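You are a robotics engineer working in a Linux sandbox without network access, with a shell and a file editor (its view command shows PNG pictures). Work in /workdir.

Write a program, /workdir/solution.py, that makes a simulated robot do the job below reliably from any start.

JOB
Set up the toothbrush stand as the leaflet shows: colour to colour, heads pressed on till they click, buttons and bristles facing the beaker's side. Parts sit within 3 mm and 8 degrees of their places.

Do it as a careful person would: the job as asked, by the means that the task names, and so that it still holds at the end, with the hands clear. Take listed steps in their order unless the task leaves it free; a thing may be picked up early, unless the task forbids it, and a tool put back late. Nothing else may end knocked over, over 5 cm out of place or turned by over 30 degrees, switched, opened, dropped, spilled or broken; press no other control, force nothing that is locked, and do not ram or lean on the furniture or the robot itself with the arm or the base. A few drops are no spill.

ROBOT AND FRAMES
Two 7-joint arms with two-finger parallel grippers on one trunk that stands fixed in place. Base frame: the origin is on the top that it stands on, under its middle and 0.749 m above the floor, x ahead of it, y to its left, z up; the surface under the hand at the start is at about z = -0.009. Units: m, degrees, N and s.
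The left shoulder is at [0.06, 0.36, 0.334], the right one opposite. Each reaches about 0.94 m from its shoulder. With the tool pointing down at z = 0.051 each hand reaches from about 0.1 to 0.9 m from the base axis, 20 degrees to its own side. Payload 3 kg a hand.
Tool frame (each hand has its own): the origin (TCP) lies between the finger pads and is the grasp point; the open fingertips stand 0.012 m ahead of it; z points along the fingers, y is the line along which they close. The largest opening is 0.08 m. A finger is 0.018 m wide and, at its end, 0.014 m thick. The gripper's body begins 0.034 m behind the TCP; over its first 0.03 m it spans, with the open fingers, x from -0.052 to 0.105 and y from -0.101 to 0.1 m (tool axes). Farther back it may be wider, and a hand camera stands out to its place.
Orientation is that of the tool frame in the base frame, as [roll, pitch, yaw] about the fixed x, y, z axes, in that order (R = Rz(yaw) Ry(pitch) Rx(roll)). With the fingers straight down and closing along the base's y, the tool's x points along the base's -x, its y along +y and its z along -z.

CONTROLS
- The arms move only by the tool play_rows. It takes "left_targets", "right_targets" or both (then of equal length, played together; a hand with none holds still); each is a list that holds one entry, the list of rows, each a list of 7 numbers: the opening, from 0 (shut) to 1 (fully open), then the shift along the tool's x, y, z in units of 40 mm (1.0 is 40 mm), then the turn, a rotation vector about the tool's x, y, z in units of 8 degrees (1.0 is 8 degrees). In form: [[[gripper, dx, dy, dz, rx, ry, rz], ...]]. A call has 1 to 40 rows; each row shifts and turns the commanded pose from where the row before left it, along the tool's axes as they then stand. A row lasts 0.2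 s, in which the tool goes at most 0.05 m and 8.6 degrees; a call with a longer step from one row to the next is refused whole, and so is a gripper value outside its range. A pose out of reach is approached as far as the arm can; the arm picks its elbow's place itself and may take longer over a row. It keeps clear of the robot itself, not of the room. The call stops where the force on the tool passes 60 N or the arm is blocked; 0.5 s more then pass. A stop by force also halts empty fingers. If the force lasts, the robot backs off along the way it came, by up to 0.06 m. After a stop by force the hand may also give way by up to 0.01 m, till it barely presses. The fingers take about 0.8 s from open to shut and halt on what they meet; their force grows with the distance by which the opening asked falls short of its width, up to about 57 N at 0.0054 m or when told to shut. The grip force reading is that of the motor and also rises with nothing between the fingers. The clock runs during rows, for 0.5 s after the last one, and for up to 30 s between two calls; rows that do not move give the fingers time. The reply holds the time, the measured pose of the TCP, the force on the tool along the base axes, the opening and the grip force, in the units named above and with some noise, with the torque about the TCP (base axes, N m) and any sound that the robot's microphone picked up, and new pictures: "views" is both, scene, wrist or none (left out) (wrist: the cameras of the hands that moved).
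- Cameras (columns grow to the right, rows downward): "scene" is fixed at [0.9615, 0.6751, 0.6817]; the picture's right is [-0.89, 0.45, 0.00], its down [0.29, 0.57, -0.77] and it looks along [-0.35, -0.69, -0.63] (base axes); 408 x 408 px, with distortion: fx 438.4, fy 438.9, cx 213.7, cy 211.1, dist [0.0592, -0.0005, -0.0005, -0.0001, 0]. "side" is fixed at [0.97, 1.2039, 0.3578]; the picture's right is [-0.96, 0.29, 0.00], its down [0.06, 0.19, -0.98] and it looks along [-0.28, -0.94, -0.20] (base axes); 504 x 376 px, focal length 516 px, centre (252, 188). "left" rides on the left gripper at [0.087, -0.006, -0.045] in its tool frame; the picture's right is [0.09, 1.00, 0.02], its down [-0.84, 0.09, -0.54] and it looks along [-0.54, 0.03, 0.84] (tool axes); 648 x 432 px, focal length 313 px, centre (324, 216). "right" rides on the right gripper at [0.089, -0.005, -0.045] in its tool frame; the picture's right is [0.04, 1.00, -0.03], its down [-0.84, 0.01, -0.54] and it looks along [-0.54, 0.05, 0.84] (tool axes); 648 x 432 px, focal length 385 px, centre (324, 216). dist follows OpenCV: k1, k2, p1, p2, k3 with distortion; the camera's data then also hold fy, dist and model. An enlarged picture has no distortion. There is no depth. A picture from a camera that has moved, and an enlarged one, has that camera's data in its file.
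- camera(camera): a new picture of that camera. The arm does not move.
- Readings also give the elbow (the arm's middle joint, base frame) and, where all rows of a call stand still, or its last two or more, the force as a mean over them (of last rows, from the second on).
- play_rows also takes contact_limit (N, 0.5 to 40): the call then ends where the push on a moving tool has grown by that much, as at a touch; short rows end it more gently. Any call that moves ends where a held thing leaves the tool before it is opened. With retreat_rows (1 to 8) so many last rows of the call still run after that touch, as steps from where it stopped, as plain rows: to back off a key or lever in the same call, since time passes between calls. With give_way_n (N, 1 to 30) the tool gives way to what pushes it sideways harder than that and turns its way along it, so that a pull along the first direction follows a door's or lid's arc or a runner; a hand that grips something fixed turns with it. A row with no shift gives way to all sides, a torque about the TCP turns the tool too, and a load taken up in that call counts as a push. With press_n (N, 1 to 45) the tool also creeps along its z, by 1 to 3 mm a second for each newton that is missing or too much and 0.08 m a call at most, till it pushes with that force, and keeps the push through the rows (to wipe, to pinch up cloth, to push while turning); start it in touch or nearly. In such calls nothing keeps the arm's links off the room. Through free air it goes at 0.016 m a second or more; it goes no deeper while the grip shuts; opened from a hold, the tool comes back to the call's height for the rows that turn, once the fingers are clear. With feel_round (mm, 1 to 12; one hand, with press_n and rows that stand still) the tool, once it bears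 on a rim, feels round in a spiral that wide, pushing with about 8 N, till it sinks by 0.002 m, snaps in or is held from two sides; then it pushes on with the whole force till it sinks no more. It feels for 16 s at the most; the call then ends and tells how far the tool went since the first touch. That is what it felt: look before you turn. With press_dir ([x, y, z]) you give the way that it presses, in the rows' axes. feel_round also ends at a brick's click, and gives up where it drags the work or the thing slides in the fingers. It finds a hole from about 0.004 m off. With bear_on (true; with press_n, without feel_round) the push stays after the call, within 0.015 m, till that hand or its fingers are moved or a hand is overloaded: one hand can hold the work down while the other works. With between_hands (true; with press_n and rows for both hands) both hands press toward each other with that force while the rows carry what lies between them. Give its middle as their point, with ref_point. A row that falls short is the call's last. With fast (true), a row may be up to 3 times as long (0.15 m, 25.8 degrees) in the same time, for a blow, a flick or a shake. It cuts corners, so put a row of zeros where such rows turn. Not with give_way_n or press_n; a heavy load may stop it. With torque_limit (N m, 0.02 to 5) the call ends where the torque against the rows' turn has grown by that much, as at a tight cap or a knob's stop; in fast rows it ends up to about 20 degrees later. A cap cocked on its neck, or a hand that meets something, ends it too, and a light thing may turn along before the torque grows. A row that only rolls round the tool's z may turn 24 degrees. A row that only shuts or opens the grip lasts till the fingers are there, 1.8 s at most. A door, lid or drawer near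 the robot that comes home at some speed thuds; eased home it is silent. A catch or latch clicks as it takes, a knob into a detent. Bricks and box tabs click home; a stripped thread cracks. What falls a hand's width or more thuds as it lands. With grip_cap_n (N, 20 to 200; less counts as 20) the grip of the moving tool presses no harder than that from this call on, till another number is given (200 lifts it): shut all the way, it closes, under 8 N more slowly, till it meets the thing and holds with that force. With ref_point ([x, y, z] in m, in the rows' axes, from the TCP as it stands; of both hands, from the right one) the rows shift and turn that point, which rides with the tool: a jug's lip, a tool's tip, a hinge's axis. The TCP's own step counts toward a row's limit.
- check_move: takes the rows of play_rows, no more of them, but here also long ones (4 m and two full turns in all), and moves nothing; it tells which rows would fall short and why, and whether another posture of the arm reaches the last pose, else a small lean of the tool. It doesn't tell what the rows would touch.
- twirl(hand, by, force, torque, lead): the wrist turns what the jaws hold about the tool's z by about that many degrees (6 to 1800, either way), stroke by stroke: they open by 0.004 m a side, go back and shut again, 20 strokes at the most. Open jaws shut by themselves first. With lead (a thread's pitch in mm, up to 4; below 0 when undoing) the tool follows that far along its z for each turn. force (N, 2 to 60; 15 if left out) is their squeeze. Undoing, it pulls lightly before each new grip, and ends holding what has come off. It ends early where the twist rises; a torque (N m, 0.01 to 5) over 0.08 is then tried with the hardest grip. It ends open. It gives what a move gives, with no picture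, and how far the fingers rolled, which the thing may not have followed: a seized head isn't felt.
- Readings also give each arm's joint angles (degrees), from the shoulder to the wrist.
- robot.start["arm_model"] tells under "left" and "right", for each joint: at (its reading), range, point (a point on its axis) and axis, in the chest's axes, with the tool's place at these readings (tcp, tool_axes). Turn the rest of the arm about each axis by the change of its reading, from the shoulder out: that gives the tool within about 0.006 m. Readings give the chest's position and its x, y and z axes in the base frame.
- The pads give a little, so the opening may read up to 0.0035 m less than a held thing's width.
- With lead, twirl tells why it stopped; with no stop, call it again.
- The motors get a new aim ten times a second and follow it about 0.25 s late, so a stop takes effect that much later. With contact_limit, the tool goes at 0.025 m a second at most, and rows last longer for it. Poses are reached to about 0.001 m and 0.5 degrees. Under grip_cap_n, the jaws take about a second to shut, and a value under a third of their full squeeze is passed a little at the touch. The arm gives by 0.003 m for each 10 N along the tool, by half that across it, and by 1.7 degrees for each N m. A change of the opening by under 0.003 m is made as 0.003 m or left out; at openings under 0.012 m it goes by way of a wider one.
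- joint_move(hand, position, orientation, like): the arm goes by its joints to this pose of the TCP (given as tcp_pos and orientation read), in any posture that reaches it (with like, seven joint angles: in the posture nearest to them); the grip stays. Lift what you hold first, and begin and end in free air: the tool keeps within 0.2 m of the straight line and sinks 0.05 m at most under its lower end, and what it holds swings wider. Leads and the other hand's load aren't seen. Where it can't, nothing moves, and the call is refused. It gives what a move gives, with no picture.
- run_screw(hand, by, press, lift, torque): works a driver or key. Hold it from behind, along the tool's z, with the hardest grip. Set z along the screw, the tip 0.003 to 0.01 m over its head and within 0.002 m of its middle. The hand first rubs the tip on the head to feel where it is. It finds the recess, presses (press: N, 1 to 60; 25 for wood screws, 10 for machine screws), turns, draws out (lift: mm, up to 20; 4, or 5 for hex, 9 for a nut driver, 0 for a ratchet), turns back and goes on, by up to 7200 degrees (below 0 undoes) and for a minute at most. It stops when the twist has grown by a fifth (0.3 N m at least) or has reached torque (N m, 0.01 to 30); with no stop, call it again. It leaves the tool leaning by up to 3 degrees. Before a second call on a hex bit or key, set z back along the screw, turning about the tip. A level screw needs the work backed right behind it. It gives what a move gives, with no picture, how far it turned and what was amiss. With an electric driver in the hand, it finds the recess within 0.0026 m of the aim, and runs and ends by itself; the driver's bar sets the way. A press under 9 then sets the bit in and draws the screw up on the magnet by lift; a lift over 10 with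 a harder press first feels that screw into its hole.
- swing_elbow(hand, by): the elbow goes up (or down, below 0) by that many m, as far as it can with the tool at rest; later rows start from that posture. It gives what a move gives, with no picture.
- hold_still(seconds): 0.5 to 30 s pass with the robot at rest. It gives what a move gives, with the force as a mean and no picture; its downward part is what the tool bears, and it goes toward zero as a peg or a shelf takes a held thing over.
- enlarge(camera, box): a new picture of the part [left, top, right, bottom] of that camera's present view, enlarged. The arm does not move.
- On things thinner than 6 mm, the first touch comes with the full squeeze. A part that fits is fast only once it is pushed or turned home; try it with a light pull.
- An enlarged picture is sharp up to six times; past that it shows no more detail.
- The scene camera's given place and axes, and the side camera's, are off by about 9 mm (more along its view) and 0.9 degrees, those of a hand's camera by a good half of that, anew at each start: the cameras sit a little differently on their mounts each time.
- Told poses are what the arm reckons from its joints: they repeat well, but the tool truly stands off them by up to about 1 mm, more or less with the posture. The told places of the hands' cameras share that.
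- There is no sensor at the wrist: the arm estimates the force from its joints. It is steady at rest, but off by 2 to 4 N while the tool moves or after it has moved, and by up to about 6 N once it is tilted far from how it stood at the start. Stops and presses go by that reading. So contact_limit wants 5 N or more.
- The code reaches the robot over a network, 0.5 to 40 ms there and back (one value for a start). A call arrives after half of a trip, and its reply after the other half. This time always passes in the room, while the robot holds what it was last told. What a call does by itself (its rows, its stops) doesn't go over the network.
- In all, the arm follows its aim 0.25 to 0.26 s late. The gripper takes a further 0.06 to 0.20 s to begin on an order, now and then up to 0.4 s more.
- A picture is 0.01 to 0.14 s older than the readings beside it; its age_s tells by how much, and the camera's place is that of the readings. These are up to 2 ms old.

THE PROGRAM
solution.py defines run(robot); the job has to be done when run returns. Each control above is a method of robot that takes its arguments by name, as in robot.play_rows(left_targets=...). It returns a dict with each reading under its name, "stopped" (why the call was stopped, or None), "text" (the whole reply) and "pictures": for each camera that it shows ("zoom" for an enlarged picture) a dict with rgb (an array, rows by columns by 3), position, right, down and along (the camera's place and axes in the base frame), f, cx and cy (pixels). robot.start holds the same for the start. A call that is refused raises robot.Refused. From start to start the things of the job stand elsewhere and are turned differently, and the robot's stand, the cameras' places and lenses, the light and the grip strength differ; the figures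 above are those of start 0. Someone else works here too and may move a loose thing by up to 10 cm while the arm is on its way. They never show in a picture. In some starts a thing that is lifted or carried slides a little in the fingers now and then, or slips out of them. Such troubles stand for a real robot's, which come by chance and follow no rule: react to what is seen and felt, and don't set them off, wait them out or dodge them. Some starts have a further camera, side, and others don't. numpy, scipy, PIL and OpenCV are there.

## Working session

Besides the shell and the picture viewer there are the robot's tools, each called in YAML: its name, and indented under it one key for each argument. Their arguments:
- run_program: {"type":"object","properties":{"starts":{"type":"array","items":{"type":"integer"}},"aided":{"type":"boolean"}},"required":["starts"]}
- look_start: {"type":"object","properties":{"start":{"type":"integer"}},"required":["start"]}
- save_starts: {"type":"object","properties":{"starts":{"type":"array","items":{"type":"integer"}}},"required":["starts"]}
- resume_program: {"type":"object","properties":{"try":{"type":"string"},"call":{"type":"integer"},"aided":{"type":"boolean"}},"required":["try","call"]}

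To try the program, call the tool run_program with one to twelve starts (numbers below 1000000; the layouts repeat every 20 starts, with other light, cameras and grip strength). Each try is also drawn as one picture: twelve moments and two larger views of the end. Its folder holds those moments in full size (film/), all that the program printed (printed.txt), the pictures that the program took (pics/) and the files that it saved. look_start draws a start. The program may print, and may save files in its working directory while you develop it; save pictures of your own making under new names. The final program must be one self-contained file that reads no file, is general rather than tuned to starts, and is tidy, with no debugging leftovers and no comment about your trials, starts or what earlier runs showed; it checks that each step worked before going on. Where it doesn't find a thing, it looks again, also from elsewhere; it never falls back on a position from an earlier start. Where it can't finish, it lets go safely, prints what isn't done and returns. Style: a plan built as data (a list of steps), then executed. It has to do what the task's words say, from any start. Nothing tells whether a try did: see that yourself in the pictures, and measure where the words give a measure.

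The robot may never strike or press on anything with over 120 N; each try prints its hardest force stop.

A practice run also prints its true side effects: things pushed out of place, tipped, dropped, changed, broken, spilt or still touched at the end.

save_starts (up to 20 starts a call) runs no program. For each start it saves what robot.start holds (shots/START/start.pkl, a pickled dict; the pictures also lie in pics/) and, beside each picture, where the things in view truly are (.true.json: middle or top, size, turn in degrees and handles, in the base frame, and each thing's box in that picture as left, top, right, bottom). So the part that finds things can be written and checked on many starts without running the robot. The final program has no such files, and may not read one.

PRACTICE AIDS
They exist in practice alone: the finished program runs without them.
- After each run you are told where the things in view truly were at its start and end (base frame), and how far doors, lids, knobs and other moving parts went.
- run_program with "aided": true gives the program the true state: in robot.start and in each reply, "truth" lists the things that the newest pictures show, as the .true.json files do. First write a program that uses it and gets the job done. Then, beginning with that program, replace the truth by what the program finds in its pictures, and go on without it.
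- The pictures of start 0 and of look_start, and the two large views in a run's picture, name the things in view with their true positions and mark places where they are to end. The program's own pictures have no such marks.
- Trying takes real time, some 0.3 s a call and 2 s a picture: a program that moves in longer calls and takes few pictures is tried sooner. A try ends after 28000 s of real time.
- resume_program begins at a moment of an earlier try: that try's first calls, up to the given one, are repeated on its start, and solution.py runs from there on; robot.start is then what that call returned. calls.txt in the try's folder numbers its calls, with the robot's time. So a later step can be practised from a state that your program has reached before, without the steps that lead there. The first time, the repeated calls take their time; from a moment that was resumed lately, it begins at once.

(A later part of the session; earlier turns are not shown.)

View /tmp/o.png

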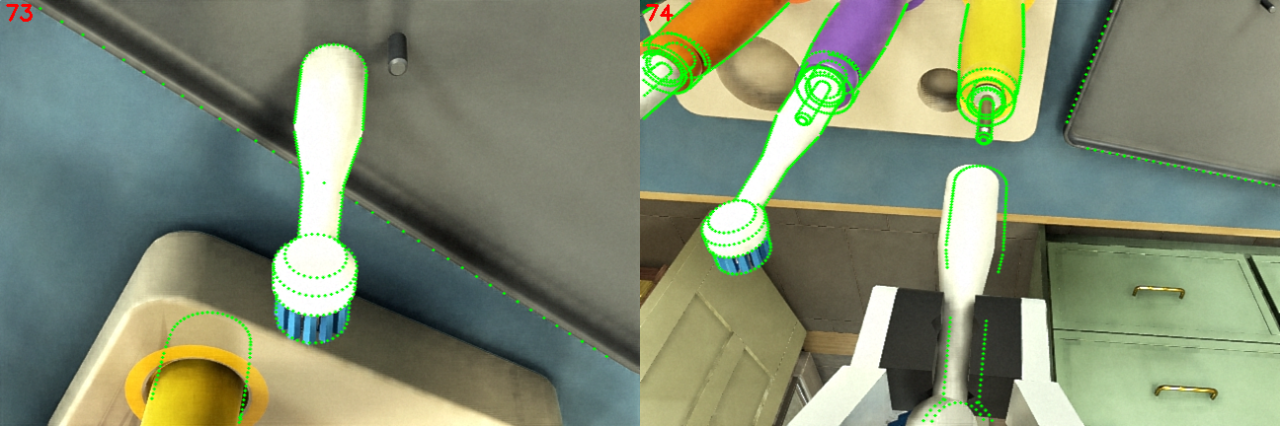

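```bash
cd /workdir && wc -l src/* && cat src/60_job.py
```

```text
    97 src/00_head.py
   194 src/10_shapes.py
    14 src/15_body.py
   203 src/20_vision.py
   115 src/30_search.py
   368 src/35_scene.py
   188 src/40_hand.py
   258 src/50_plan.py
   621 src/60_job.py
  2058 total


# ---------------------------------------------------------------- the job

Step = namedtuple("Step", "action kind colour", defaults=(None, None))

PLAN = ([Step("measure_stand"), Step("survey")]
        + [Step("fit", "handle", colour) for colour in COLOURS] + [Step("inspect", "handle")]
        + [Step("fit", "ring", colour) for colour in COLOURS]
        + [Step("fit", "head", colour) for colour in COLOURS]
        + [Step("fit", "beaker"), Step("fit", "tube"), Step("inspect")])
ATTEMPTS = 12

# Viewpoints: the bearing from the arm's own direction, the dip below the level and the distance.
STAND_VIEWS = ((80, 55, 0.34), (20, 85, 0.5), (-50, 50, 0.42), (-110, 55, 0.34), (0, 62, 0.28))
SEARCH_VIEWS = ((-165, 58, 0.42), (-80, 58, 0.42), (70, 58, 0.42), (-5, 70, 0.42))


class Job:
    """Carries out the plan's steps."""

    def __init__(self, robot):
        self.hands = [Hand(robot, "left"), Hand(robot, "right")]
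        self.parts = {(step.kind, step.colour): Part(step.kind, step.colour) for step in PLAN if step.action == "fit"}
        self.scene = self.planner = self.attempted = None
        self.troubles = Setback, robot.Refused, np.linalg.LinAlgError
        self.finished, self.clicked, self.attempts, self.setbacks = set(), set(), Counter(), Counter()
        self.overviews, self.searches = [], 0

    # Moving about

    def route(self, hand, target):
        if self.planner:
            return self.planner.route(hand, target)
        level = max(hand.aim[2, 3], target[2, 3], 0.3)
        return [shift(z=level - pose[2, 3]) @ pose for pose in (hand.aim, target)] + [target]

    def travel(self, hand, target):
        if not hand.load and abs(hand.joints[2]) > 100 or not hand.reaches(*self.route(hand, target)):
            note("detour", hand.joints)
            self.park(hand)
            if not hand.reaches(*self.route(hand, target)):
                raise Setback(f"the {hand.name} arm does not reach")
        hand.move(*self.route(hand, target))

    def park(self, hand):
        """Takes the hand up and to its side, with the arm in an easy posture."""
        place = shift(0.45, 0.47 * hand.side, 0.43) @ TOOL_DOWN
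        if distance(hand.aim[:3, 3], place[:3, 3]) < 0.01:
            return
        route = self.route(hand, place)
        if hand.reaches(*route):
            hand.move(*route)
        else:
            with suppress(Setback):
                hand.move(shift(z=max(0.3 - hand.aim[2, 3], 0)) @ hand.aim)
        if distance(hand.aim[:3, 3], place[:3, 3]) > 0.01 or np.abs(hand.joints[[2, 4]]).max() > 45:
            note("unwind", hand.joints)
            hand.unwind(place)

    def use(self, hand):
        """Makes room for one hand to work."""
        for other in self.hands:
            if other is not hand:
                self.park(other)

    def reaches(self, hand, route):
        self.use(hand)
        return hand.reaches(*route)

    def nearest_hand(self, place):
        return min(self.hands, key=lambda hand: abs(distance(hand.shoulder[:2], place[:2]) - 0.45))

    def face(self, hand, target, bearing, dip, reach):
        """Points the camera at a target from about that side, as far as the arm finds it easy."""
        changes = grid(range(-180, 180, 15), (-15, -8, 0, 8, 15), (0, 0.06, 0.12))
        poses = np.array([hand.facing(target, reach + r, bearing + b, dip + d) for b, d, r in changes])
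        cost = np.abs(changes) @ (1 / 40, 1 / 15, 10) + 3 * hand.strain(poses) ** 2 + 50 * (poses[:, 2, 3] < 0.2)
        if self.planner:
            cost += 50 * (self.planner.arm_gaps(hand, poses) < 0.02)
        if not hand.load:
            hand.opening = FULL_OPENING
        for pose in poses[np.argsort(cost)[:40]]:
            clear = not self.scene or gaps(pose[None], self.scene.things(hand.load), self.planner.boxes(hand))[0] > 0.03
            route = clear and self.route(hand, pose)
            if route and hand.reaches(*route):
                return hand.move(*route)
        raise Setback(f"the {hand.name} arm finds no viewpoint")

    def look_round(self, hand, target, viewpoints, *framing):
        self.use(hand)
        views = []
        for bearing, dip, reach in viewpoints:
            self.face(hand, target, heading(target - hand.shoulder) + bearing * hand.side, dip, reach)
            views.append(hand.picture(*framing))
        return views

    # Finding things

    def measure_stand(self, step, attempt):
        """Finds the stand, and uses it to learn the parts' size and how the cameras sit."""
        self.overviews = []
        for hand in self.hands:
            place = np.array([0.46 + 0.05 * (attempt % 3 - (attempt > 0)), 0.24 * hand.side, 0])
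            self.travel(hand, hand.facing(place, 0.56, -12 * attempt * hand.side, 82))
            self.overviews.append(hand.picture())
        found = find_stand(self.overviews, 0.022)
        if not found:
            raise Setback("the stand is not in sight")
        (stand, scale), sightings, touches = found, [], []
        for hand in self.hands:
            viewpoints = [(bearing + 7 * attempt, dip, reach) for bearing, dip, reach in STAND_VIEWS]
            views = self.look_round(hand, stand[:3, 3], viewpoints, carry(stand, border(*STAND_HALF) * scale), 0.02)
            sightings.append(sight_stand(views, stand, scale))
            if len(sightings[-1]) < 4:
                raise Setback("the stand is not seen clearly")
            stand, scale, _ = calibrate(sightings, touches, stand, scale)
            spot = shift(*carry(stand, np.array([25, 5, 0]) * scale) + FINGERTIP * UP) @ TOOL_DOWN
            touches.append(self.touch(hand, spot))
            hand.opening = FULL_OPENING
            hand.move(shift(z=0.05) @ spot)
            sightings[-1] += sight_stand([hand.picture()], stand, scale)
            hand.move(shift(z=0.2) @ spot)
        stand, scale, corrections = calibrate(sightings, touches, stand, scale)
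        well = carry(stand, (circle(10, -8) + (*WELLS["beaker"][:2], 0)) * scale)
        for hand, correction, triples, overview in zip(self.hands, corrections, sightings, self.overviews):
            hand.tune(correction, [overview] + [triple[0] for triple in triples], well)
        self.scene = Scene(self.parts, stand, scale, [triple[0] for triple in sum(sightings, [])] + self.overviews)
        self.scene.find_leaflet(self.overviews)
        self.scene.find_trays(self.overviews)
        self.scene.find_table(self.overviews)
        self.planner = Planner(self.scene, self.hands, self.reaches)

    def touch(self, hand, pose):
        """The height at which the fingertips meet a surface, which is expected at that pose."""
        hand.opening = SHUT
        hand.move(shift(z=0.2) @ pose, shift(z=0.01) @ pose)
        for _ in range(3):
            if 0 < hand.feel(shift(z=-0.012) @ pose, 0.0012) < 0.016:
                height = hand.pose[2, 3] - FINGERTIP
                hand.move(shift(z=0.01) @ pose)
                return height
        raise Setback("the stand's top is not felt where it was seen")

    def search(self, place, thorough):
        """Looks at a place from four sides, a little differently each time."""
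        hand = self.nearest_hand(place)
        target = np.r_[place[:2], self.scene.table + 0.03]
        self.searches += thorough
        viewpoints = [(bearing + wrap(35 * self.searches, 90), dip, reach) for bearing, dip, reach in SEARCH_VIEWS]
        views = self.look_round(hand, target, viewpoints)
        if not thorough:
            self.overviews += views
            self.scene.find_leaflet(self.overviews)
            self.scene.find_table(self.overviews)
        self.scene.find_trays(views)
        showing = [view for view in views if view.shows(view.project(carry(self.scene.stand, self.scene.top))).mean() > 0.7]
        if len(showing) > 1:
            self.scene.follow_stand(showing)
        self.scene.search(views, target, hand.picture, thorough)

    def look_for_stand(self, hand):
        if not self.scene.follow_stand(self.look_round(hand, self.scene.stand[:3, 3], SEARCH_VIEWS)):
            raise Setback("the stand is not in sight")

    def survey(self, step, attempt):
        """Looks over both sides of the stand, and then for whatever is still missing."""
        for side in (-1, 1):
            beside = carry(self.scene.stand, (0, 0.28 * side, 0))
            trays = [tray[:3, 3] for tray in self.scene.trays if distance(tray[:3, 3], beside) < 0.22]
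            self.search((trays + [beside])[0], attempt > 0)
        self.overviews = []
        missing = [part for part in self.parts.values() if part.pose is None]
        if missing:
            self.look_for(*missing)

    def look_for(self, *parts):
        """Searches where the parts were last seen, then all over the table; returns whether they were found."""
        places = [carry(self.scene.stand, (0, y, 0)) for y in (0.3, -0.3, 0)]
        last = parts[0].last
        for place in places if last is None else [last] + sorted(places, key=lambda place: distance(place, last)):
            self.search(place, True)
            if all(part.pose is not None for part in parts):
                return True
        for (kind, colour), part in self.parts.items():
            self.attempts[Step("fit", kind, colour)] += ATTEMPTS // 3 * (part.pose is None)
        return False

    def look_at(self, hand, part, spread):
        """Measures a part from where the hand is; returns the view."""
        view = hand.picture(self.scene.skin(part), 0.012)
        self.scene.cover([view], part)
        pose, share = self.scene.measure(part, part.pose, [view], spread, 0.002, 8)
        likeness = self.scene.likeness(part, pose, [view])
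        note("look", part, "%.2f %.2f" % (share, likeness), (pose[:3, 3] - part.pose[:3, 3]) * 1e3, turn_of(inverse(part.pose) @ pose))
        if share < 0.5 or likeness < 0.1:
            part.lose()
            raise Setback(f"the {part} is not where it was")
        part.pose = pose
        return view

    # Handling

    def approach(self, grasp, goals, raking=False):
        """Brings the hand close to a part after a last look at it; returns the grasp that then seems best."""
        hand, part = grasp.hand, grasp.part
        self.use(hand)
        lean = 4 if part.tilt() > 3 or part.kind == "ring" else 0.5
        for _ in range(3):
            hand.opening, self.attempted = grasp.opening, part.pose @ grasp.hold
            self.travel(hand, self.attempted @ shift(z=-HOVER))
            view = self.look_at(hand, part, [0.002, 0.002, 0.001, lean, lean, 6 if SYMMETRY[part.kind] > 90 else 0.01])
            self.scene.settle(part, view)
            grasp = self.planner.grasp(part, goals, [hand], raking=raking)
            if not grasp:
                raise Setback(f"there is no room to take the {part}")
            hand.opening, pose = grasp.opening, part.pose @ grasp.hold
            if turns_between(pose, hand.aim) < 10:
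                break
        else:
            self.travel(hand, pose @ shift(z=-HOVER))
        note("pick", part, hand.name, "%.1f" % grasp.cost, pose[:3, 3] * 1e3, "lean %.0f" % angle_between(-pose[:3, 2], UP), "turn %.0f" % heading(grasp.hold[:3, 0]), "open %.1f" % (grasp.opening * 1e3))
        hand.move(pose @ shift(z=-HOVER), pose @ shift(z=-0.045), step=0.008)
        return grasp

    def pick(self, grasp, goals):
        """Takes hold of a part."""
        _, hand, part, hold, opening = self.approach(grasp, goals)
        pose, caught = part.pose @ hold, self.scene.caught(part)
        short = hand.feel(pose, 0.005)
        if short > 2.5 * MM and hand.feel(pose) > 2.5 * MM:
            hand.move(pose @ shift(z=-HOVER), step=0.015)
            part.lose()
            raise Setback(f"something is in the way of the {part}")
        if caught:
            hand.feel(shift(z=-0.012) @ pose, 0.002)
        elif short:
            hand.move(hand.aim @ shift(z=-MM))
        stopped = hand.set_jaws(0, grip_cap_n=SQUEEZE[part.kind])
        hand.load, hand.held, hand.release, hand.clicked = part, inverse(hand.pose) @ part.pose, opening, False
        hand.held = shift(y=-(hand.held @ hold)[1, 3]) @ hand.held
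        excess = hand.width - self.planner.thickness(part, inverse(hold))
        note("gripped %.1f of %.1f" % (hand.width * 1e3, (hand.width - excess) * 1e3), "%.1f" % (short * 1e3), stopped or "")
        if stopped or not -4.8 < excess / MM < (0.4 if part.kind == "ring" and not caught else 2.2):
            self.let_go(hand)
            part.lose()
            raise Setback(f"the fingers do not hold the {part} alone")
        hand.release = release(part, opening)

    def rake(self, ring):
        """Draws a ring into the open with the corner of a fingertip."""
        goals = self.planner.open_ground(ring)
        grasp = self.planner.grasp(ring, goals, raking=True)
        if not grasp:
            ring.lose()
            raise Setback(f"there is no way to reach the {ring}")
        _, hand, _, hold, _ = self.approach(grasp, goals, raking=True)
        hand.move(shift(z=0.012) @ ring.pose @ hold, shift(z=0.006) @ ring.pose @ hold, step=0.006)
        hand.feel(shift(z=-0.003) @ ring.pose @ hold, 0.001)
        way = shift(*goals[0, :2, 3] - ring.pose[:2, 3])
        hand.edge(shift(z=0.5 * MM) @ hand.aim, way @ shift(z=0.5 * MM) @ hand.aim)
        hand.move(hand.aim, shift(z=0.012) @ hand.aim, hand.aim @ shift(z=-HOVER), step=0.006)
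        ring.pose = way @ ring.pose
        self.scene.settle(ring, self.look_at(hand, ring, [0.003, 0.003, 0.001, 2, 2, 0.01]))

    def lift(self, hand):
        hand.move(shift(z=0.03) @ hand.aim, step=0.01)

    def lever(self, hand):
        """Eases the held ring up a tray's rim while a fingertip keeps the tray down; lets go of it unless it has come free.

        It is free if that fingertip, set down farther out, lands on the rim: the tray has not come along.
        """
        ring, outward = hand.load, -TRIAL_SHIFT * self.scene.inward(self.scene.middle(hand.load))
        stroke = self.planner.levering(ring, hand.aim)
        hand.press(12, stroke)
        note("levered", hand.pose[:3, 3] * 1e3, hand.force, hand.reply[f"{hand.name}_wrist_torque"], hand.width)
        hand.ease()
        levered = min(stroke, key=lambda pose: turns_between(pose, hand.aim))
        over, beside = shift(z=0.012) @ levered, shift(*outward) @ shift(z=0.012) @ levered
        if hand.width > 0.015:
            hand.edge(over, beside)
            free = all(hand.feel(shift(z=-depth) @ beside, 0.002) for depth in (0.009, 0.01))
            note("  trial", free, hand.pose[2, 3] - levered[2, 3], hand.width)
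            if free and hand.width > 0.015:
                return True
            hand.edge(beside, over, levered)
< truncated lines 299-328 >
...; returns whether that is seen."""
        part, scene = hand.load, self.scene
        mouth = carry(scene.seat(part), circle(0.02 if part.kind in STATIONS else 0.05, -0.015))
        view = self.look_in_hand(hand, mouth, shaken=shaken)
        if part.kind in STATIONS:
            handle = self.parts["handle", part.colour]
            scene.cover([view], handle)
            pose, share = scene.fit(handle, handle.pose, [view], [0.001, 0.001, 0.0004, 0.1, 0.1, 0.1], 0.002, 4)
            note("  handle %.2f" % share, (pose[:3, 3] - handle.pose[:3, 3]) * 1e3)
            handle.pose = pose if share > 0.45 else handle.pose
        else:
            view.hide(scene.things())
            pose, share = fit_stand(view, scene.stand, scene.scale, [0.001, 0.001, 1e-5, 1e-3, 1e-3, 0.2], 0.002, 0)
            note("  stand %.2f" % share, (pose[:3, 3] - scene.stand[:3, 3]) * 1e3)
            scene.stand = pose if share > 0.45 else scene.stand
        return share > 0.45

    def carry_to_seat(self, hand, height):
        """Brings the held part over its seat and looks at both; returns the turn about its axis with which it is to go in."""
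        part = hand.load
        for first in (True, False, False):
            cost, goal = self.planner.goal(hand, part, inverse(hand.held), hand.release, self.planner.seats(part))
            if cost > BARRED + 15:
                break
            spin = inverse(self.scene.seat(part)) @ goal
            self.travel(hand, shift(z=height) @ goal @ inverse(hand.held))
            if not self.look_at_seat(hand) and first:
                self.look_for_stand(hand)
            elif turns_between(goal @ inverse(hand.held), hand.aim) < 10:
                return spin
        raise Setback(f"the {part} has shifted in the fingers")

    def lower_into_seat(self, hand):
        """Lines the held part up with its seat and lowers it till it rests there."""
        part, scene = hand.load, self.scene
        travel = (SHAFT_TOP - STATIONS[part.kind] if part.kind in STATIONS else DEPTHS[part.kind]) * scene.scale
        entered = travel - 3 * MM if part.kind == "head" else 2.5 * MM
        spin = self.carry_to_seat(hand, travel + 0.02)

        def over(height, aside=(0, 0)):
            return shift(*aside, height) @ scene.seat(part) @ spin @ inverse(hand.held)

        for aside in MM * np.array([(0, 0), (0, 0), (1.5, 0), (-1.5, 0), (0, 1.5), (0, -1.5)]):
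            hand.move(over(travel + 0.016, aside), over(travel + 0.005, aside), step=0.005)
            for _ in range(2):
                hand.feel(over(-0.008, aside))
                offset = inverse(scene.seat(part)) @ hand.pose @ hand.held
                note("  lowered", offset[:3, 3] * 1e3, hand.force)
                if offset[2, 3] < entered:
                    return
            hand.move(over(travel + 0.02), step=0.006)
            self.look_at_seat(hand, shaken=True)
        raise Setback(f"the {part} does not go into its place")

    def straighten(self, hand):
        """Turns a held head, and with it the handle that it is on, till both face the right way equally well."""
        head, handle = hand.load, self.parts["handle", hand.load.colour]
        back = turn(z=-(self.spin(head, head.pose) + self.spin(handle, handle.pose)) / 2)
        hand.edge(head.pose @ back @ inverse(head.pose) @ hand.aim)
        handle.pose = handle.pose @ back

    def press_home(self, hand):
        """Presses a head on, harder and harder till it clicks."""
        hand.clicked |= hand.load in self.clicked
        for force, rows in ((20, 11), (33, 9), (45, 13)):
            if not hand.clicked:
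                hand.press(force, [hand.aim] * rows)
        for _ in range(3):
            sunk = (hand.pose @ hand.held - self.scene.seat(hand.load))[2, 3] < -3 * MM
            if not hand.clicked and not sunk and hand.force[2] < 52:
                hand.play(hand.path([hand.aim @ shift(z=0.002)] * 3, 0.001))
        note("  pressed", hand.force[2], hand.clicked, (inverse(self.scene.seat(hand.load)) @ hand.pose @ hand.held)[:3, 3] * 1e3)
        if hand.clicked:
            self.clicked.add(hand.load)
        hand.ease()

    def set_down(self, hand):
        """Stands the held part on a bare place of the table, or lays it there if the hand cannot stand it up."""
        part = hand.load
        part.pose = hand.pose @ hand.held
        goals = [self.planner.goal(hand, part, inverse(hand.held), hand.release, self.planner.spots(part, tilt))
                 for tilt in part.rests()]
        goal = min(goals, key=lambda goal: max(goal[0], BARRED))[1]
        if goal is None:
            raise Setback(f"there is no room to set the {part} down")
        self.travel(hand, shift(z=0.04) @ goal @ inverse(hand.held))
        with suppress(Setback):
            self.look_in_hand(hand, shaken=True)
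            hand.move(shift(z=0.035) @ goal @ inverse(hand.held), step=0.008)
        for _ in range(2):
            hand.feel(shift(z=goal[2, 3] - (hand.aim @ hand.held)[2, 3] - 0.008) @ hand.aim, 0.0025)
            if (hand.pose @ hand.held - goal)[2, 3] < 1.5 * MM:
                break
        if part.kind == "head" and hand.held[2, 2] < -0.98:
            # Loosened fingers slide down the neck first, lest the brush hang on one of them.
            hand.set_jaws(0.0125)
            hand.edge(*[hand.aim @ shift(z=0.003)] * 2)
            hand.held = shift(z=-0.003) @ hand.held
        self.let_go(hand)

    def spin(self, part, pose):
        """By how much a part in that pose is turned from the way it is to face."""
        period = SYMMETRY[part.kind]
        return wrap(heading((inverse(self.scene.stand) @ pose)[:3, 0]), period) if period > 90 else 0.0

    def sits(self, part, pose, slack=4.5):
        """Whether a part in that pose is down in its seat, which then centres it, and faces the right way."""
        offset, spin = inverse(self.scene.seat(part)) @ pose, self.spin(part, pose)
        tilt, handle = angle_between(pose[:3, 2], UP), self.parts.get(("handle", part.colour))
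        note("sits", part, offset[:3, 3] * 1e3, "%.1f %.1f" % (spin, tilt))
        if part.kind == "head" and abs(spin + self.spin(handle, handle.pose)) < slack:
            slack += 3.5
        return np.hypot(*offset[:2, 3]) < 8 * MM and -6 < offset[2, 3] / MM < 3.5 and abs(spin) < slack and tilt < 6

    # The steps

    def fit(self, step, attempt):
        """Puts a part in its place."""
        part = self.parts[step.kind, step.colour]
        if any(hand.load for hand in self.hands):
            raise Setback("a hand is not free")
        if part.kind == "head":
            self.choose_head(part)
        if part.pose is None and not self.look_for(part):
            raise Setback(f"the {part} is not found")
        if part.kind != "head" and self.sits(part, part.pose):
            part.seated = True
            return
        ready = not (part.lying() and part.kind in STATIONS or self.scene.caught(part))
        grasp = ready and self.planner.grasp(part, self.planner.seats(part))
        if not grasp:
            self.make_ready(part)
            return
        hand, on_shaft = grasp.hand, self.on_shaft(part, part)
        self.pick(grasp, self.planner.seats(part))
        if on_shaft:
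            self.straighten(hand)
        else:
            self.lift(hand)
            self.lower_into_seat(hand)
        if part.kind == "head":
            self.press_home(hand)
        self.let_go(hand)
        part.pose = upright(part.pose)
        if part in self.clicked:
            part.pose[2, 3] = self.scene.seat(part)[2, 3]
        self.look_at(hand, part, [0.001, 0.001, 0.002, 0.5, 0.5, 4])
        if part.kind == "head" and not (on_shaft or part in self.clicked):
            raise Setback(f"the {part} has not clicked")
        if not self.sits(part, part.pose):
            raise Setback(f"the {part} does not sit right")
        part.seated = True

    def on_shaft(self, head, part):
        """Whether a head is already on the shaft that is to take that part."""
        return head.kind == "head" and distance(head.pose[:3, 3], self.scene.seat(part)[:3, 3]) < 0.03

    def choose_head(self, part):
        """The heads are all alike: makes the easiest one this step's part."""
        def effort(head):
            grasp = not head.lying() and self.planner.grasp(head, self.planner.seats(part))
            return not self.on_shaft(head, part), grasp.cost if grasp else np.inf, head.tilt()

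        loose = [other for other in self.scene.known() if other.kind == "head" and not other.seated and other not in self.clicked]
        if loose and part not in self.clicked:
            part.swap(min(loose, key=effort))

    def make_ready(self, part):
        """Stands a lying part up or turns it so that this can be done, or takes away a neighbour that is in the way."""
        candidates = sorted(self.scene.riders(part), key=lambda rider: self.planner.holds(rider)[0].min()) or [part]
        for other in candidates:
            if self.planner.cornered(other):
                self.rake(other)
                return
            for tilt in other.rests():
                spots = self.planner.spots(other, tilt)
                grasp = self.planner.grasp(other, spots)
                if grasp:
                    self.set_aside(grasp, spots)
                    return
            candidates += [one for one in self.planner.blockers(other, spots) if one not in candidates]
        part.lose()
        raise Setback(f"there is no way to take the {part}")

    def set_aside(self, grasp, spots):
        hand, part = grasp.hand, grasp.part
        note("setting aside", part)
        caught, fallen = self.scene.caught(part), part.lying()
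        self.pick(grasp, spots)
        if not caught or self.lever(hand):
            self.lift(hand)
            self.set_down(hand)
        if caught or fallen:
            part.lose()
            self.look_for(part)
        else:
            self.look_at(hand, part, [0.002, 0.002, 0.001, 2, 2, 8])

    def inspect(self, step, attempt):
        """Looks at the stand from the front and checks the parts that have been put in."""
        scene = self.scene
        target = scene.on_stand((-20, 0, 70))
        hand = self.nearest_hand(target)
        self.use(hand)
        seated = [part for part in scene.known() if part.seated]
        views = []
        for bearing in (150, 210):
            self.face(hand, target, heading(scene.stand[:3, 0]) + bearing, 48, 0.3)
            views.append(hand.picture(np.concatenate([scene.on_stand(border(*STAND_HALF)), *map(scene.skin, seated)]), 0.01))
        if not scene.follow_stand(views):
            self.look_for_stand(hand)
            raise Setback("the stand was moved")
        for part in seated:
            scene.cover(views, part)
            showing = scene.shown(part, part.pose, views)
            if not showing or scene.carries(part):
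                continue
            pose, share = scene.measure(part, part.pose, showing, [0.002, 0.002, 0.002, 1, 1, 8], 0.003, 3)
            seen = share > 0.4 and scene.likeness(part, pose, showing) > 0.1
            note("inspect", part, "%.2f %.2f" % (share, scene.likeness(part, pose, showing)), len(showing), self.sits(part, pose))
            if seen and self.sits(part, pose, 7):
                continue
            part.pose, part.seated = pose, False
            if part.kind in STATIONS and self.parts["head", part.colour] in seated:
                self.attempts[Step("fit", part.kind, part.colour)] = ATTEMPTS
            elif not seen:
                part.lose()
        if not all(part.seated for part in seated):
            raise Setback("a part is out of place")

    def recover(self, hand):
        """Lifts a hand clear, and sets down what it still holds."""
        part = hand.load
        if part:
            part.pose = hand.pose @ hand.held
            hand.set_jaws(0)
            slid = [shift(z=z) @ hand.held for z in np.arange(0, 0.05, 0.002)]
            fitting = [held for held in slid if abs(self.planner.thickness(part, held) - MM - hand.width) < 3.5 * MM]
            hand.held = (fitting + slid)[0]
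            if hand.empty():
                hand.load = None
                part.lose()
        if hand.aim[2, 3] < 0.22:
            hand.move(shift(z=HOVER) @ hand.aim, step=0.015)
        if hand.load:
            self.set_down(hand)
            part.lose()

    def done(self, step):
        return self.parts[step.kind, step.colour].seated if step.action == "fit" else step in self.finished

    def possible(self, step):
        before = {"ring": "handle", "head": "ring"}.get(step.kind)
        ready = step is PLAN[0] or self.scene and (not before or self.parts[before, step.colour].seated)
        return ready and self.attempts[step] < ATTEMPTS

    def effort(self, step):
        """How hard a step looks among those for the other colours."""
        part = self.parts.get((step.kind, step.colour))
        if step.action != "fit" or step.kind not in ("handle", "ring") or part.pose is None:
            return 0
        return max(self.planner.holds(part)[0].min(), 1) + self.attempts[step] + 3 * self.scene.caught(part)

    def execute(self, plan):
        """Works through the steps in their order, the easiest colour first; returns those that could not be done."""
        while True:
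            open_steps = [step for step in plan if not self.done(step)]
            possible = list(filter(self.possible, open_steps))
            if not possible:
                return open_steps
            step = min((step for step in possible if step[:2] == possible[0][:2]), key=self.effort)
            note("STEP", *step, self.attempts[step], self.hands[0].reply["clock"], self.hands[1].reply["clock"])
            self.attempted = None
            try:
                getattr(self, step.action)(step, self.attempts[step])
                self.finished.add(step)
                self.attempts[step] += 0.5
            except self.troubles as setback:
                self.setbacks[str(setback)] += 1
                note("SETBACK", setback)
                if self.attempted is not None:
                    self.planner.failed.append(self.attempted)
                for hand in self.hands:
                    with suppress(*self.troubles):
                        self.recover(hand)
                self.attempts[step] += 1

    def finish(self):
        """Leaves both hands empty and clear of the work."""
        for hand in self.hands:
            for action in (self.recover, self.recover, self.park):
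                with suppress(*self.troubles):
                    action(hand)


def run(robot):
    job = Job(robot)
    undone = job.execute(PLAN)
    job.finish()
    for setback, count in job.setbacks.items():
        print(f"Setback ({count}x): {setback}.")
    for step in undone:
        print("Not done:", *filter(None, step))
    if not undone:
        print("The toothbrush stand is set up.")
```

```bash
cd /workdir && cat src/35_scene.py
```

```text
# ---------------------------------------------------------------- the scene

class Part:
    """A loose part of the set. Its pose is None while its place is not known."""

    def __init__(self, kind, colour):
        self.kind, self.colour, self.shape = kind, colour, SHAPES[kind]
        self.pose, self.last, self.hue, self.seated = None, None, 44.0, False
        self.paint = colour if colour in PAINTS else "warm"

    def __str__(self):
        return f"{self.kind} ({self.colour})" if self.colour else self.kind

    def looks(self, lying=False):
        looks = LYING_HEAD if lying and self.kind == "head" else LOOKS[self.kind]
        return [(self.paint if paint == "own" else paint, weight, points) for paint, weight, points in looks]

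    def tilt(self):
        return angle_between(self.pose[:3, 2], UP)

    def lying(self):
        return self.tilt() > 45

    def rests(self):
        """The tilts at which it may be set down, the best first. A ring that is left aslant drops flat."""
        return [0] + ([45] * (self.kind == "ring") + [self.tilt()]) * int(self.lying())

    def lose(self):
        self.last, self.pose, self.seated = self.pose[:3, 3], None, False

    def swap(self, other):
        self.pose, self.hue, other.pose, other.hue = other.pose, other.hue, self.pose, self.hue


class Scene:
    """What is known of the table: the stand, the parts, and the trays and leaflet that are in the way."""

    def __init__(self, parts, stand, scale, stand_views):
        self.parts, self.stand, self.scale = parts, stand, scale
        self.table = stand[2, 3] - STAND_HEIGHT * scale
        self.trays, self.walls, self.edge = [], [], None
        self.leaflet = self.spots = np.zeros((0, 3))
        top = grid(np.linspace(-66, 66, 34), np.linspace(-118, 118, 60), [0])
        holes = [(x, y, 16) for x, y in SOCKETS] + list(WELLS.values())
        self.top = scale * top[np.all([np.hypot(top[:, 0] - x, top[:, 1] - y) > r + 1 for x, y, r in holes], 0)]
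        hues = [hue_at(stand_views, self.on_stand(oval(x, y, 17, 19)[0])) for x, y in SOCKETS]
        self.order = min(itertools.permutations(COLOURS),
                         key=lambda order: sum(wrap(hue - HUES[colour]) ** 2 for hue, colour in zip(hues, order)))

    def on_stand(self, points):
        return carry(self.stand @ sized(self.scale), points)

    def seat(self, part):
        """The pose in which a part is to end."""
        if part.kind in STATIONS:
            place = carry(self.parts["handle", part.colour].pose, UP * STATIONS[part.kind] * self.scale)
            return frame(place, self.stand[:3, :3])
        place = WELLS[part.kind] if part.kind in WELLS else SOCKETS[self.order.index(part.colour)]
        return self.stand @ shift(*self.scale * np.array([*place[:2], -DEPTHS[part.kind]]))

    def carries(self, part):
        return part.kind == "handle" and self.parts["ring", part.colour].seated

    def skin(self, part, pose=None):
        return carry(part.pose if pose is None else pose, part.shape.skin * self.scale)

    def middle(self, part, pose=None):
        return carry(part.pose if pose is None else pose, UP * part.shape.height * self.scale / 2)

    def known(self, *left_out):
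        return [part for part in self.parts.values() if part.pose is not None and part not in left_out]

    def things(self, *left_out):
        """Points on everything that a touch could upset."""
        return np.concatenate([self.leaflet] + [self.skin(part) for part in self.known(*left_out)])

    def ledges(self):
        """Points on the trays' rims and pegs and on the stand's top."""
        return np.concatenate([carry(self.stand, self.top)] + [carry(tray, TRAY_LEDGES) for tray in self.trays])

    def ground(self, points):
        """The height of the table, tray or stand under each point."""
        height = np.full(np.shape(points)[:-1], self.table)
        surfaces = [(tray, TRAY_HALF, self.table + TRAY_FLOOR) for tray in self.trays]
        for placed, half, level in surfaces + [(self.stand @ sized(self.scale), STAND_HALF, self.stand[2, 3])]:
            height[np.all(np.abs(carry(inverse(placed), points)[..., :2]) < half, -1)] = level
        return height

    def inward(self, place):
        """From a place on a tray's rim, the way into the tray; None elsewhere."""
        for tray in self.trays:
            local, inner = carry(inverse(tray), place)[:2], np.subtract(TRAY_HALF, 12)
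            way = np.clip(local, -inner, inner) - local
            if 2 < np.linalg.norm(way) < 18 and place[2] < self.table + 0.02:
                return unit(tray[:3, :2] @ way)
        return None

    def caught(self, part):
        """Whether a part is a ring that sits across a tray's rim, and may cling to it."""
        inward = self.inward(self.middle(part)) if part.kind == "ring" else None
        return inward is not None and abs(inward @ part.pose[:3, 2]) < 0.7

    def nearest_tray(self, part):
        return min(self.trays, key=lambda tray: distance(tray[:3, 3], part.pose[:3, 3]))

    def riders(self, ring):
        """The tall parts that a jerk of the tray would topple, if the ring is caught on it."""
        tall = [part for part in self.known() if part.kind != "ring" and not part.seated and not part.lying()]
        return [part for part in tall if self.caught(ring)
                and np.all(np.abs(carry(inverse(self.nearest_tray(ring)), part.pose[:3, 3])[:2]) < np.add(TRAY_HALF, 38))]

    def overview(self, views):
        self.cover(views)
        return Chart(views, (-0.1, -0.8), (1.0, 0.8), 0.005)

    def follow_stand(self, views):
        """Finds the stand anew if it has been moved, and takes its parts along; returns whether it is seen."""
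        def fitted(pose, slack):
            def to_camera(x, view):
                k = 3 + 2 * views.index(view)
                return shift(*x[k:k + 2]) @ inverse(view.pose) @ pose @ shift(*x[:2]) @ turn(z=x[2]) @ sized(self.scale)

            spread = [slack, slack, 500 * slack] + [0.6 * MM] * (2 * len(views))
            x, share, _ = align_widely(views, STAND, to_camera, spread, slack, 4, 0.7)
            return pose @ shift(*x[:2]) @ turn(z=x[2]), share

        self.cover(views)
        pose, share = fitted(self.stand, 0.003)
        if share < 0.55:
            self.cover(views, *self.known())
            found = find_stand(views, self.stand[2, 3])
            if not found:
                return False
            pose = fitted(shift(z=self.stand[2, 3] - found[0][2, 3]) @ upright(found[0]), 0.005)[0]
        note("follow stand %.2f" % share, (pose[:3, 3] - self.stand[:3, 3]) * 1e3, turn_of(inverse(self.stand) @ pose))
        if distance(carry(pose, self.top), carry(self.stand, self.top)).max() > 2.5 * MM:
            for part in self.known():
                part.pose = pose @ inverse(self.stand) @ part.pose if part.seated else part.pose
            self.stand = pose
        return True

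    def find_leaflet(self, views):
        self.leaflet, self.walls = np.zeros((0, 3)), []
        width = np.linspace(-190, 190, 7)
        looks = [("pale", 1.0, np.r_[grid([-10], width, [0]), grid([-60, -120], [-190, 190], [0])]),
                 ("pale", -1.0, np.r_[grid([20], width, [0]), grid([-20, -60], [-235, 235], [0])])]
        placings = [shift(z=self.table + 0.004) @ turn(z=a) @ turn(y=LEAFLET_SLOPE) for a in range(-88, 90, 4)]
        score, pose = self.overview(views).find(looks, MM, placings, 1, 0.1)[0]

        def board(x):
            foot = shift(x[0], x[1]) @ frame(pose[:3, 3]) @ turn(z=x[2])
            return foot @ frame(axes=pose[:3, :3]) @ turn(y=x[3]) @ sized(MM * (1 + x[4]))

        if score > 0.3:
            x = align_widely(views, LEAFLET, lambda x, view: inverse(view.pose) @ board(x),
                             [0.01, 0.01, 3, 3, 0.04], 0.01, 2, 0.7)[0]
            self.leaflet = carry(board(x), grid(np.linspace(-300, 0, 21), np.linspace(-210, 210, 29), [2]))
            self.walls = [self.leaflet]

    def find_trays(self, views):
        """Finds the trays in the views; those out of sight stay as they were last seen."""
        looks = [("table", 1.0, border(148, 120)), ("table", -1.0, border(102, 80)), ("pale", -0.5, border(60, 40))]
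        placings = [shift(z=self.table + TRAY_RIM) @ turn(z=heading(self.stand[:3, 0]) + a) for a in range(-88, 90, 4)]
        taken, found = np.r_[self.leaflet, self.stand[None, :3, 3]][:, :2], []
        guesses = self.overview(views).find(looks, MM, placings, 4, 0.18)
        masks = [view.painted("table") for view in views]
        for _, pose in guesses:
            def tray(x, pose=pose):
                return pose @ shift(x[0], x[1]) @ turn(z=x[2]) @ np.diag([MM * (1 + x[3]), MM * (1 + x[4]), MM, 1])

            rim = carry(pose, border(*TRAY_HALF) * MM)
            in_view = np.mean([view.shows(view.project(rim)) for view in views]) > (0.75 if self.trays else 0.3)
            if in_view and len(found) < 2 and distance(taken, pose[:2, 3]).min() > 0.1:
                x, share, _ = align_widely(masks, TRAY, lambda x, view: inverse(view.pose) @ tray(x),
                                           [0.01, 0.01, 4, 0.06, 0.06], 0.012, 4)
                note("tray", "%.2f" % share, tray(x)[:3, 3] * 1e3)
                found += [tray(x)] * int(share > 0.52)
        kept = [old for old in self.trays if all(distance(old[:3, 3], new[:3, 3]) > 0.18 for new in found)]
        self.trays = (found + kept)[:2]

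    def find_table(self, views):
        """Finds the table's outline and the bare places on it."""
        chart = self.overview(views)
        bare = cv2.erode(np.uint8(chart.layer("table", self.table) > 0.35), np.ones((5, 5)))
        labels = cv2.connectedComponents(bare)[1]
        bare = np.uint8(np.bincount(labels.ravel(), bare.ravel())[labels] * chart.cell ** 2 > 0.03)
        inside = [np.argwhere(bare) * chart.cell + chart.low, self.ledges()[:, :2]]
        self.edge = cv2.convexHull(np.float32(np.concatenate(inside)))
        spots = np.argwhere(cv2.erode(bare, np.ones((13, 13)))[::6, ::6]) * 6 * chart.cell + chart.low
        self.spots = np.c_[spots, np.full(len(spots), self.table)][spots[:, 0] > 0.15]

    def fit(self, part, pose, views, spread, reach, tries=0, pivot=None):
        """The part's pose near the given one, and the share of its outline that the views confirm."""
        pivot = frame(self.middle(part, pose), pose[:3, :3]) if pivot is None else pivot
        local = inverse(pivot) @ pose
        slack = [0.6 * MM] * (2 * len(views) if len(views) > 1 else 0)

        def to_camera(x, view):
            k = 6 + 2 * views.index(view)
            return shift(*x[k:k + 2]) @ inverse(view.pose) @ pivot @ nudge(x) @ local @ sized(self.scale)

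        x, share, _ = align_widely(views, part.shape, to_camera, [*spread, *slack], reach, tries, 0.8)
        return pivot @ nudge(x) @ local, share

    def settle(self, part, view):
        """Takes a part that seems nearly upright in a view to stand flat, and to rest on the ground if it is near to it."""
        middle, flat = self.middle(part), upright(part.pose)
        if part.tilt() < (6 if part.kind == "ring" else 2.5) or self.caught(part):
            part.pose = shift(*middle - self.middle(part, flat)) @ flat
        sight, rise = middle - view.pose[:3, 3], self.ground(middle) - self.skin(part)[:, 2].min()
        if -3.5 * MM < rise < 8 * MM if part.lying() else -3.5 * MM < rise < 2.5 * MM and part.tilt() < 1 and not self.caught(part):
            part.pose = shift(*sight * rise / min(sight[2], -0.03)) @ part.pose
        if part.kind == "ring" and part.lying():
            # Its faces look alike. The top points away from a rim off which it has tipped; else the nearer face will do.
            ledge = self.ledges()[np.argmin(distance(self.ledges(), middle))]
            if (middle - ledge if distance(middle, ledge) < 0.025 else -middle) @ part.pose[:3, 2] < 0:
                part.pose = part.pose @ shift(z=part.shape.height * self.scale) @ turn(x=180)

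    def cover(self, views, *left_out):
        points = np.concatenate([self.things(*left_out), carry(self.stand, self.top)])
        for view in views:
            view.hide(points, self.walls)

    def likeness(self, part, pose, views):
        """How well the paints agree with the part being in that pose."""
        total = 0.0
        for paint, weight, points in part.looks(pose[2, 2] < 0.7):
            points = carry(pose @ sized(self.scale), points)
            found = np.concatenate([sample(view.paint(paint), view.project(points))
                                    [view.sees(carry(inverse(view.pose), points))] for view in views])
            total += weight * found.sum() / (len(found) + 0.5)
        if part.kind == "ring":
            total *= ramp(np.mean([self.near_wall(part, pose, view) for view in views]), 0.1, 0.5)
        return total

    def near_wall(self, ring, pose, view):
        """How much of a ring's colour is on its near side, where a handle without it shows its white collar."""
        facing = pose @ turn(z=heading(carry(inverse(pose), view.pose[:3, 3])))
        points = carry(facing @ sized(self.scale), grid([7.2], [-2, 0, 2], [5.5, 7.5]))
        return sample(view.paint(ring.paint), view.project(points)).mean()

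    def panel_turn(self, pose, views):
        """The turn about a handle's axis that best explains where its white panel is seen, and how much that gains."""
        angles = np.arange(0, 360, 5)
        heights = np.array([10, 18, 104, 110, 31, 38, 45, 52, 59, 66, 72, 93])[:, None]
        points, normals = printed(SHAPES["handle"].lofts[0], heights, angles)
        points, normals = carry(pose @ sized(self.scale), points), normals @ pose[:3, :3].T
        white = np.zeros(len(angles))
        for view in views:
            seen = view.sees(carry(inverse(view.pose), points).reshape(-1, 3)).reshape(points.shape[:2])
            weight = seen * ramp((unit(view.pose[:3, 3] - points) * normals).sum(-1), 0.12, 0.6)
            strength = sample(view.paint("strength"), view.project(points))
            if weight.sum() > 3:
                body = np.percentile(strength[weight > 0], 85)
                white += (weight * (ramp(strength, 0.65 * body + 1e-3, 0.4 * body) - 0.4))[4:].mean(0)
        matches = (np.abs(wrap(angles - angles[:, None])) < 35) @ white / 13
        return wrap(angles[np.argmax(matches)]), matches.max() - matches[0]

    def measure(self, part, pose, views, spread, reach, tries, pivot=None):
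        """As fit, but a handle is also turned to where its panel is seen."""
        pose, share = self.fit(part, pose, views, spread, reach, tries, pivot)
        if part.kind == "handle":
            angle, gain = self.panel_turn(pose, views)
            note("   panel", angle, "%.2f" % gain)
            if gain > (0.12 if len(views) == 1 else 0.04):
                return self.fit(part, pose @ turn(z=angle), views, [*spread[:5], 5], reach, tries, pivot)
        return pose, share

    def shown(self, part, pose, views, least=0.4):
        """Those of the views that show enough of a part, the sharpest first."""
        views = [view for view in views if view.sees(carry(inverse(view.pose), self.skin(part, pose))).mean() > least]
        return sorted(views, key=lambda view: distance(view.pose[:3, 3], pose[:3, 3]) / view.f)

    def examine(self, part, pose, views):
        """Refines a guess of a part's pose; returns how convincing it is, and the pose."""
        lean = 5 if pose[2, 2] < 0.998 or part.kind in ("ring", "beaker") else 1
        spread = [0.003, 0.003, 0.002, lean, lean, 12]
        pose, share = self.measure(part, pose, views, spread, 0.003, 8 if len(views) == 1 else 2)
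        return share * min(1.0, self.likeness(part, pose, views) / 0.45), pose

    def placings(self, part, lying):
        """The ways in which a part may rest on the table, a tray or the stand."""
        turns = {"head": range(0, 360, 30), "tube": range(0, 180, 15)}.get(part.kind, [0])
        level = self.table + TRAY_FLOOR * 0.7
        if not lying:
            return [shift(z=level) @ turn(z=a) for a in turns]
        levels, rolls = [level, self.stand[2, 3]], [180] if part.kind == "head" else turns[::3]
        side = [shift(z=z + LYING[part.kind] * self.scale) @ turn(z=a) @ turn(y=-90) @ turn(z=roll)
                for z in levels for a in range(0, 360, 10) for roll in rolls]
        return side + [shift(z=levels[1]) @ turn(z=a) for a in turns]

    def search(self, views, centre, closer, thorough):
        """Checks the loose parts round a place, then looks there for the missing ones; if thorough, also for fallen ones.

        closer(points, margin) gives an enlarged view of some points.
        """
        for part in self.known():
            self.cover(views, part)
            showing = self.shown(part, part.pose, views, 0.6)
            if not part.seated and len(showing) > 1 and self.examine(part, part.pose, showing[:4])[0] < 0.55:
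                note("lost", part)
                part.lose()
        sought = [part for part in self.parts.values() if part.pose is None]
        bands = self.on_stand(np.concatenate([oval(x, y, 17, 19)[0] for x, y in SOCKETS]))
        for lying, kind in itertools.product((False, True)[:1 + thorough], ("handle", "tube", "beaker", "head", "ring")):
            missing = [part for part in sought if part.kind == kind and part.pose is None]
            if missing:
                for view in views:
                    view.hide(np.concatenate([self.things(), bands]), self.walls)
                chart = Chart(views, centre[:2] - 0.28, centre[:2] + 0.28, 0.002)
                refuted = []
                for part in missing:
                    self.find(part, chart, lying, closer, refuted if kind == "head" else [])
        for part in sought:
            if part.kind == "handle" and part.pose is not None:
                self.cover(views, part)
                angle, gain = self.panel_turn(part.pose, self.shown(part, part.pose, views, 0.2))
                part.pose = part.pose @ turn(z=angle * (gain > 0.1))
        for kind in ("handle", "ring"):
            orange, yellow = self.parts[kind, "orange"], self.parts[kind, "yellow"]
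            if orange.hue > yellow.hue and not (orange.seated or yellow.seated):
                orange.swap(yellow)

    def vacant(self, part, pose):
        """Whether a part could be there: over the table, and in no other thing."""
        middle, skin = self.middle(part, pose), cKDTree(self.skin(part, pose))
        if any(np.median(skin.query(self.skin(other))[0]) < 4 * MM for other in self.known() if other.kind == part.kind):
            return False
        return (cv2.pointPolygonTest(self.edge, middle[:2].tolist(), True) > -0.03
                and middle[2] > self.ground(middle) - 0.012 and np.all(distance(self.things(), middle) > 0.0035))

    def in_seat(self, part, views):
        """A guess (score, pose) that a part which was last seen near its seat is in it, if that looks likely."""
        if part.last is None or part.kind in STATIONS and not self.parts["handle", part.colour].seated:
            return []
        seat = self.seat(part) @ shift(z=14 * self.scale * (part.kind == "head"))
        poses = [seat @ turn(z=a) for a in range(0, 360, 20)]
        score, pose = max(((self.likeness(part, pose, views), pose) for pose in poses), key=lambda guess: guess[0])
        return [(score, pose)] if score > 0.25 and distance(part.last, seat[:3, 3]) < 0.1 else []

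    def find(self, part, chart, lying, closer, refuted):
        self.cover(chart.views)
        centred = shift(z=-part.shape.height * self.scale / 2)
        placings = [shift(*(p @ centred)[:2, 3]) @ p for p in self.placings(part, lying)]
        guesses = [(score, guess) for score, guess in chart.find(part.looks(lying), self.scale, placings, 9, 0.014)
                   if score > 0.25 and self.vacant(part, guess)]
        for score, guess in self.in_seat(part, chart.views) + guesses[:5]:
            views = self.shown(part, guess, chart.views)[:4]
            if len(views) < 2 or score in refuted:
                continue
            quality, pose = self.examine(part, guess, views)
            note(" ", part, "%.2f" % score, "%.2f" % quality, pose[:3, 3] * 1e3, pose[2, 2].round(2))
            needed = 0.7
            if quality > 0.35 and (quality < 0.75 or lying or part.kind in STATIONS):
                close = closer(self.skin(part, pose), 0.015)
                self.cover([close])
                if self.shown(part, pose, [close]):
                    views, needed = [close], 0.6
                    quality, pose = self.examine(part, pose, views)
                    note("     closer %.2f" % quality, pose[:3, 3] * 1e3, pose[2, 2].round(2))
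            if quality > needed and self.vacant(part, pose):
                part.pose = pose
                self.settle(part, views[0])
                part.hue = hue_at(chart.views, carry(pose @ sized(self.scale), part.looks()[0][2]))
                return
            refuted.append(score)
```

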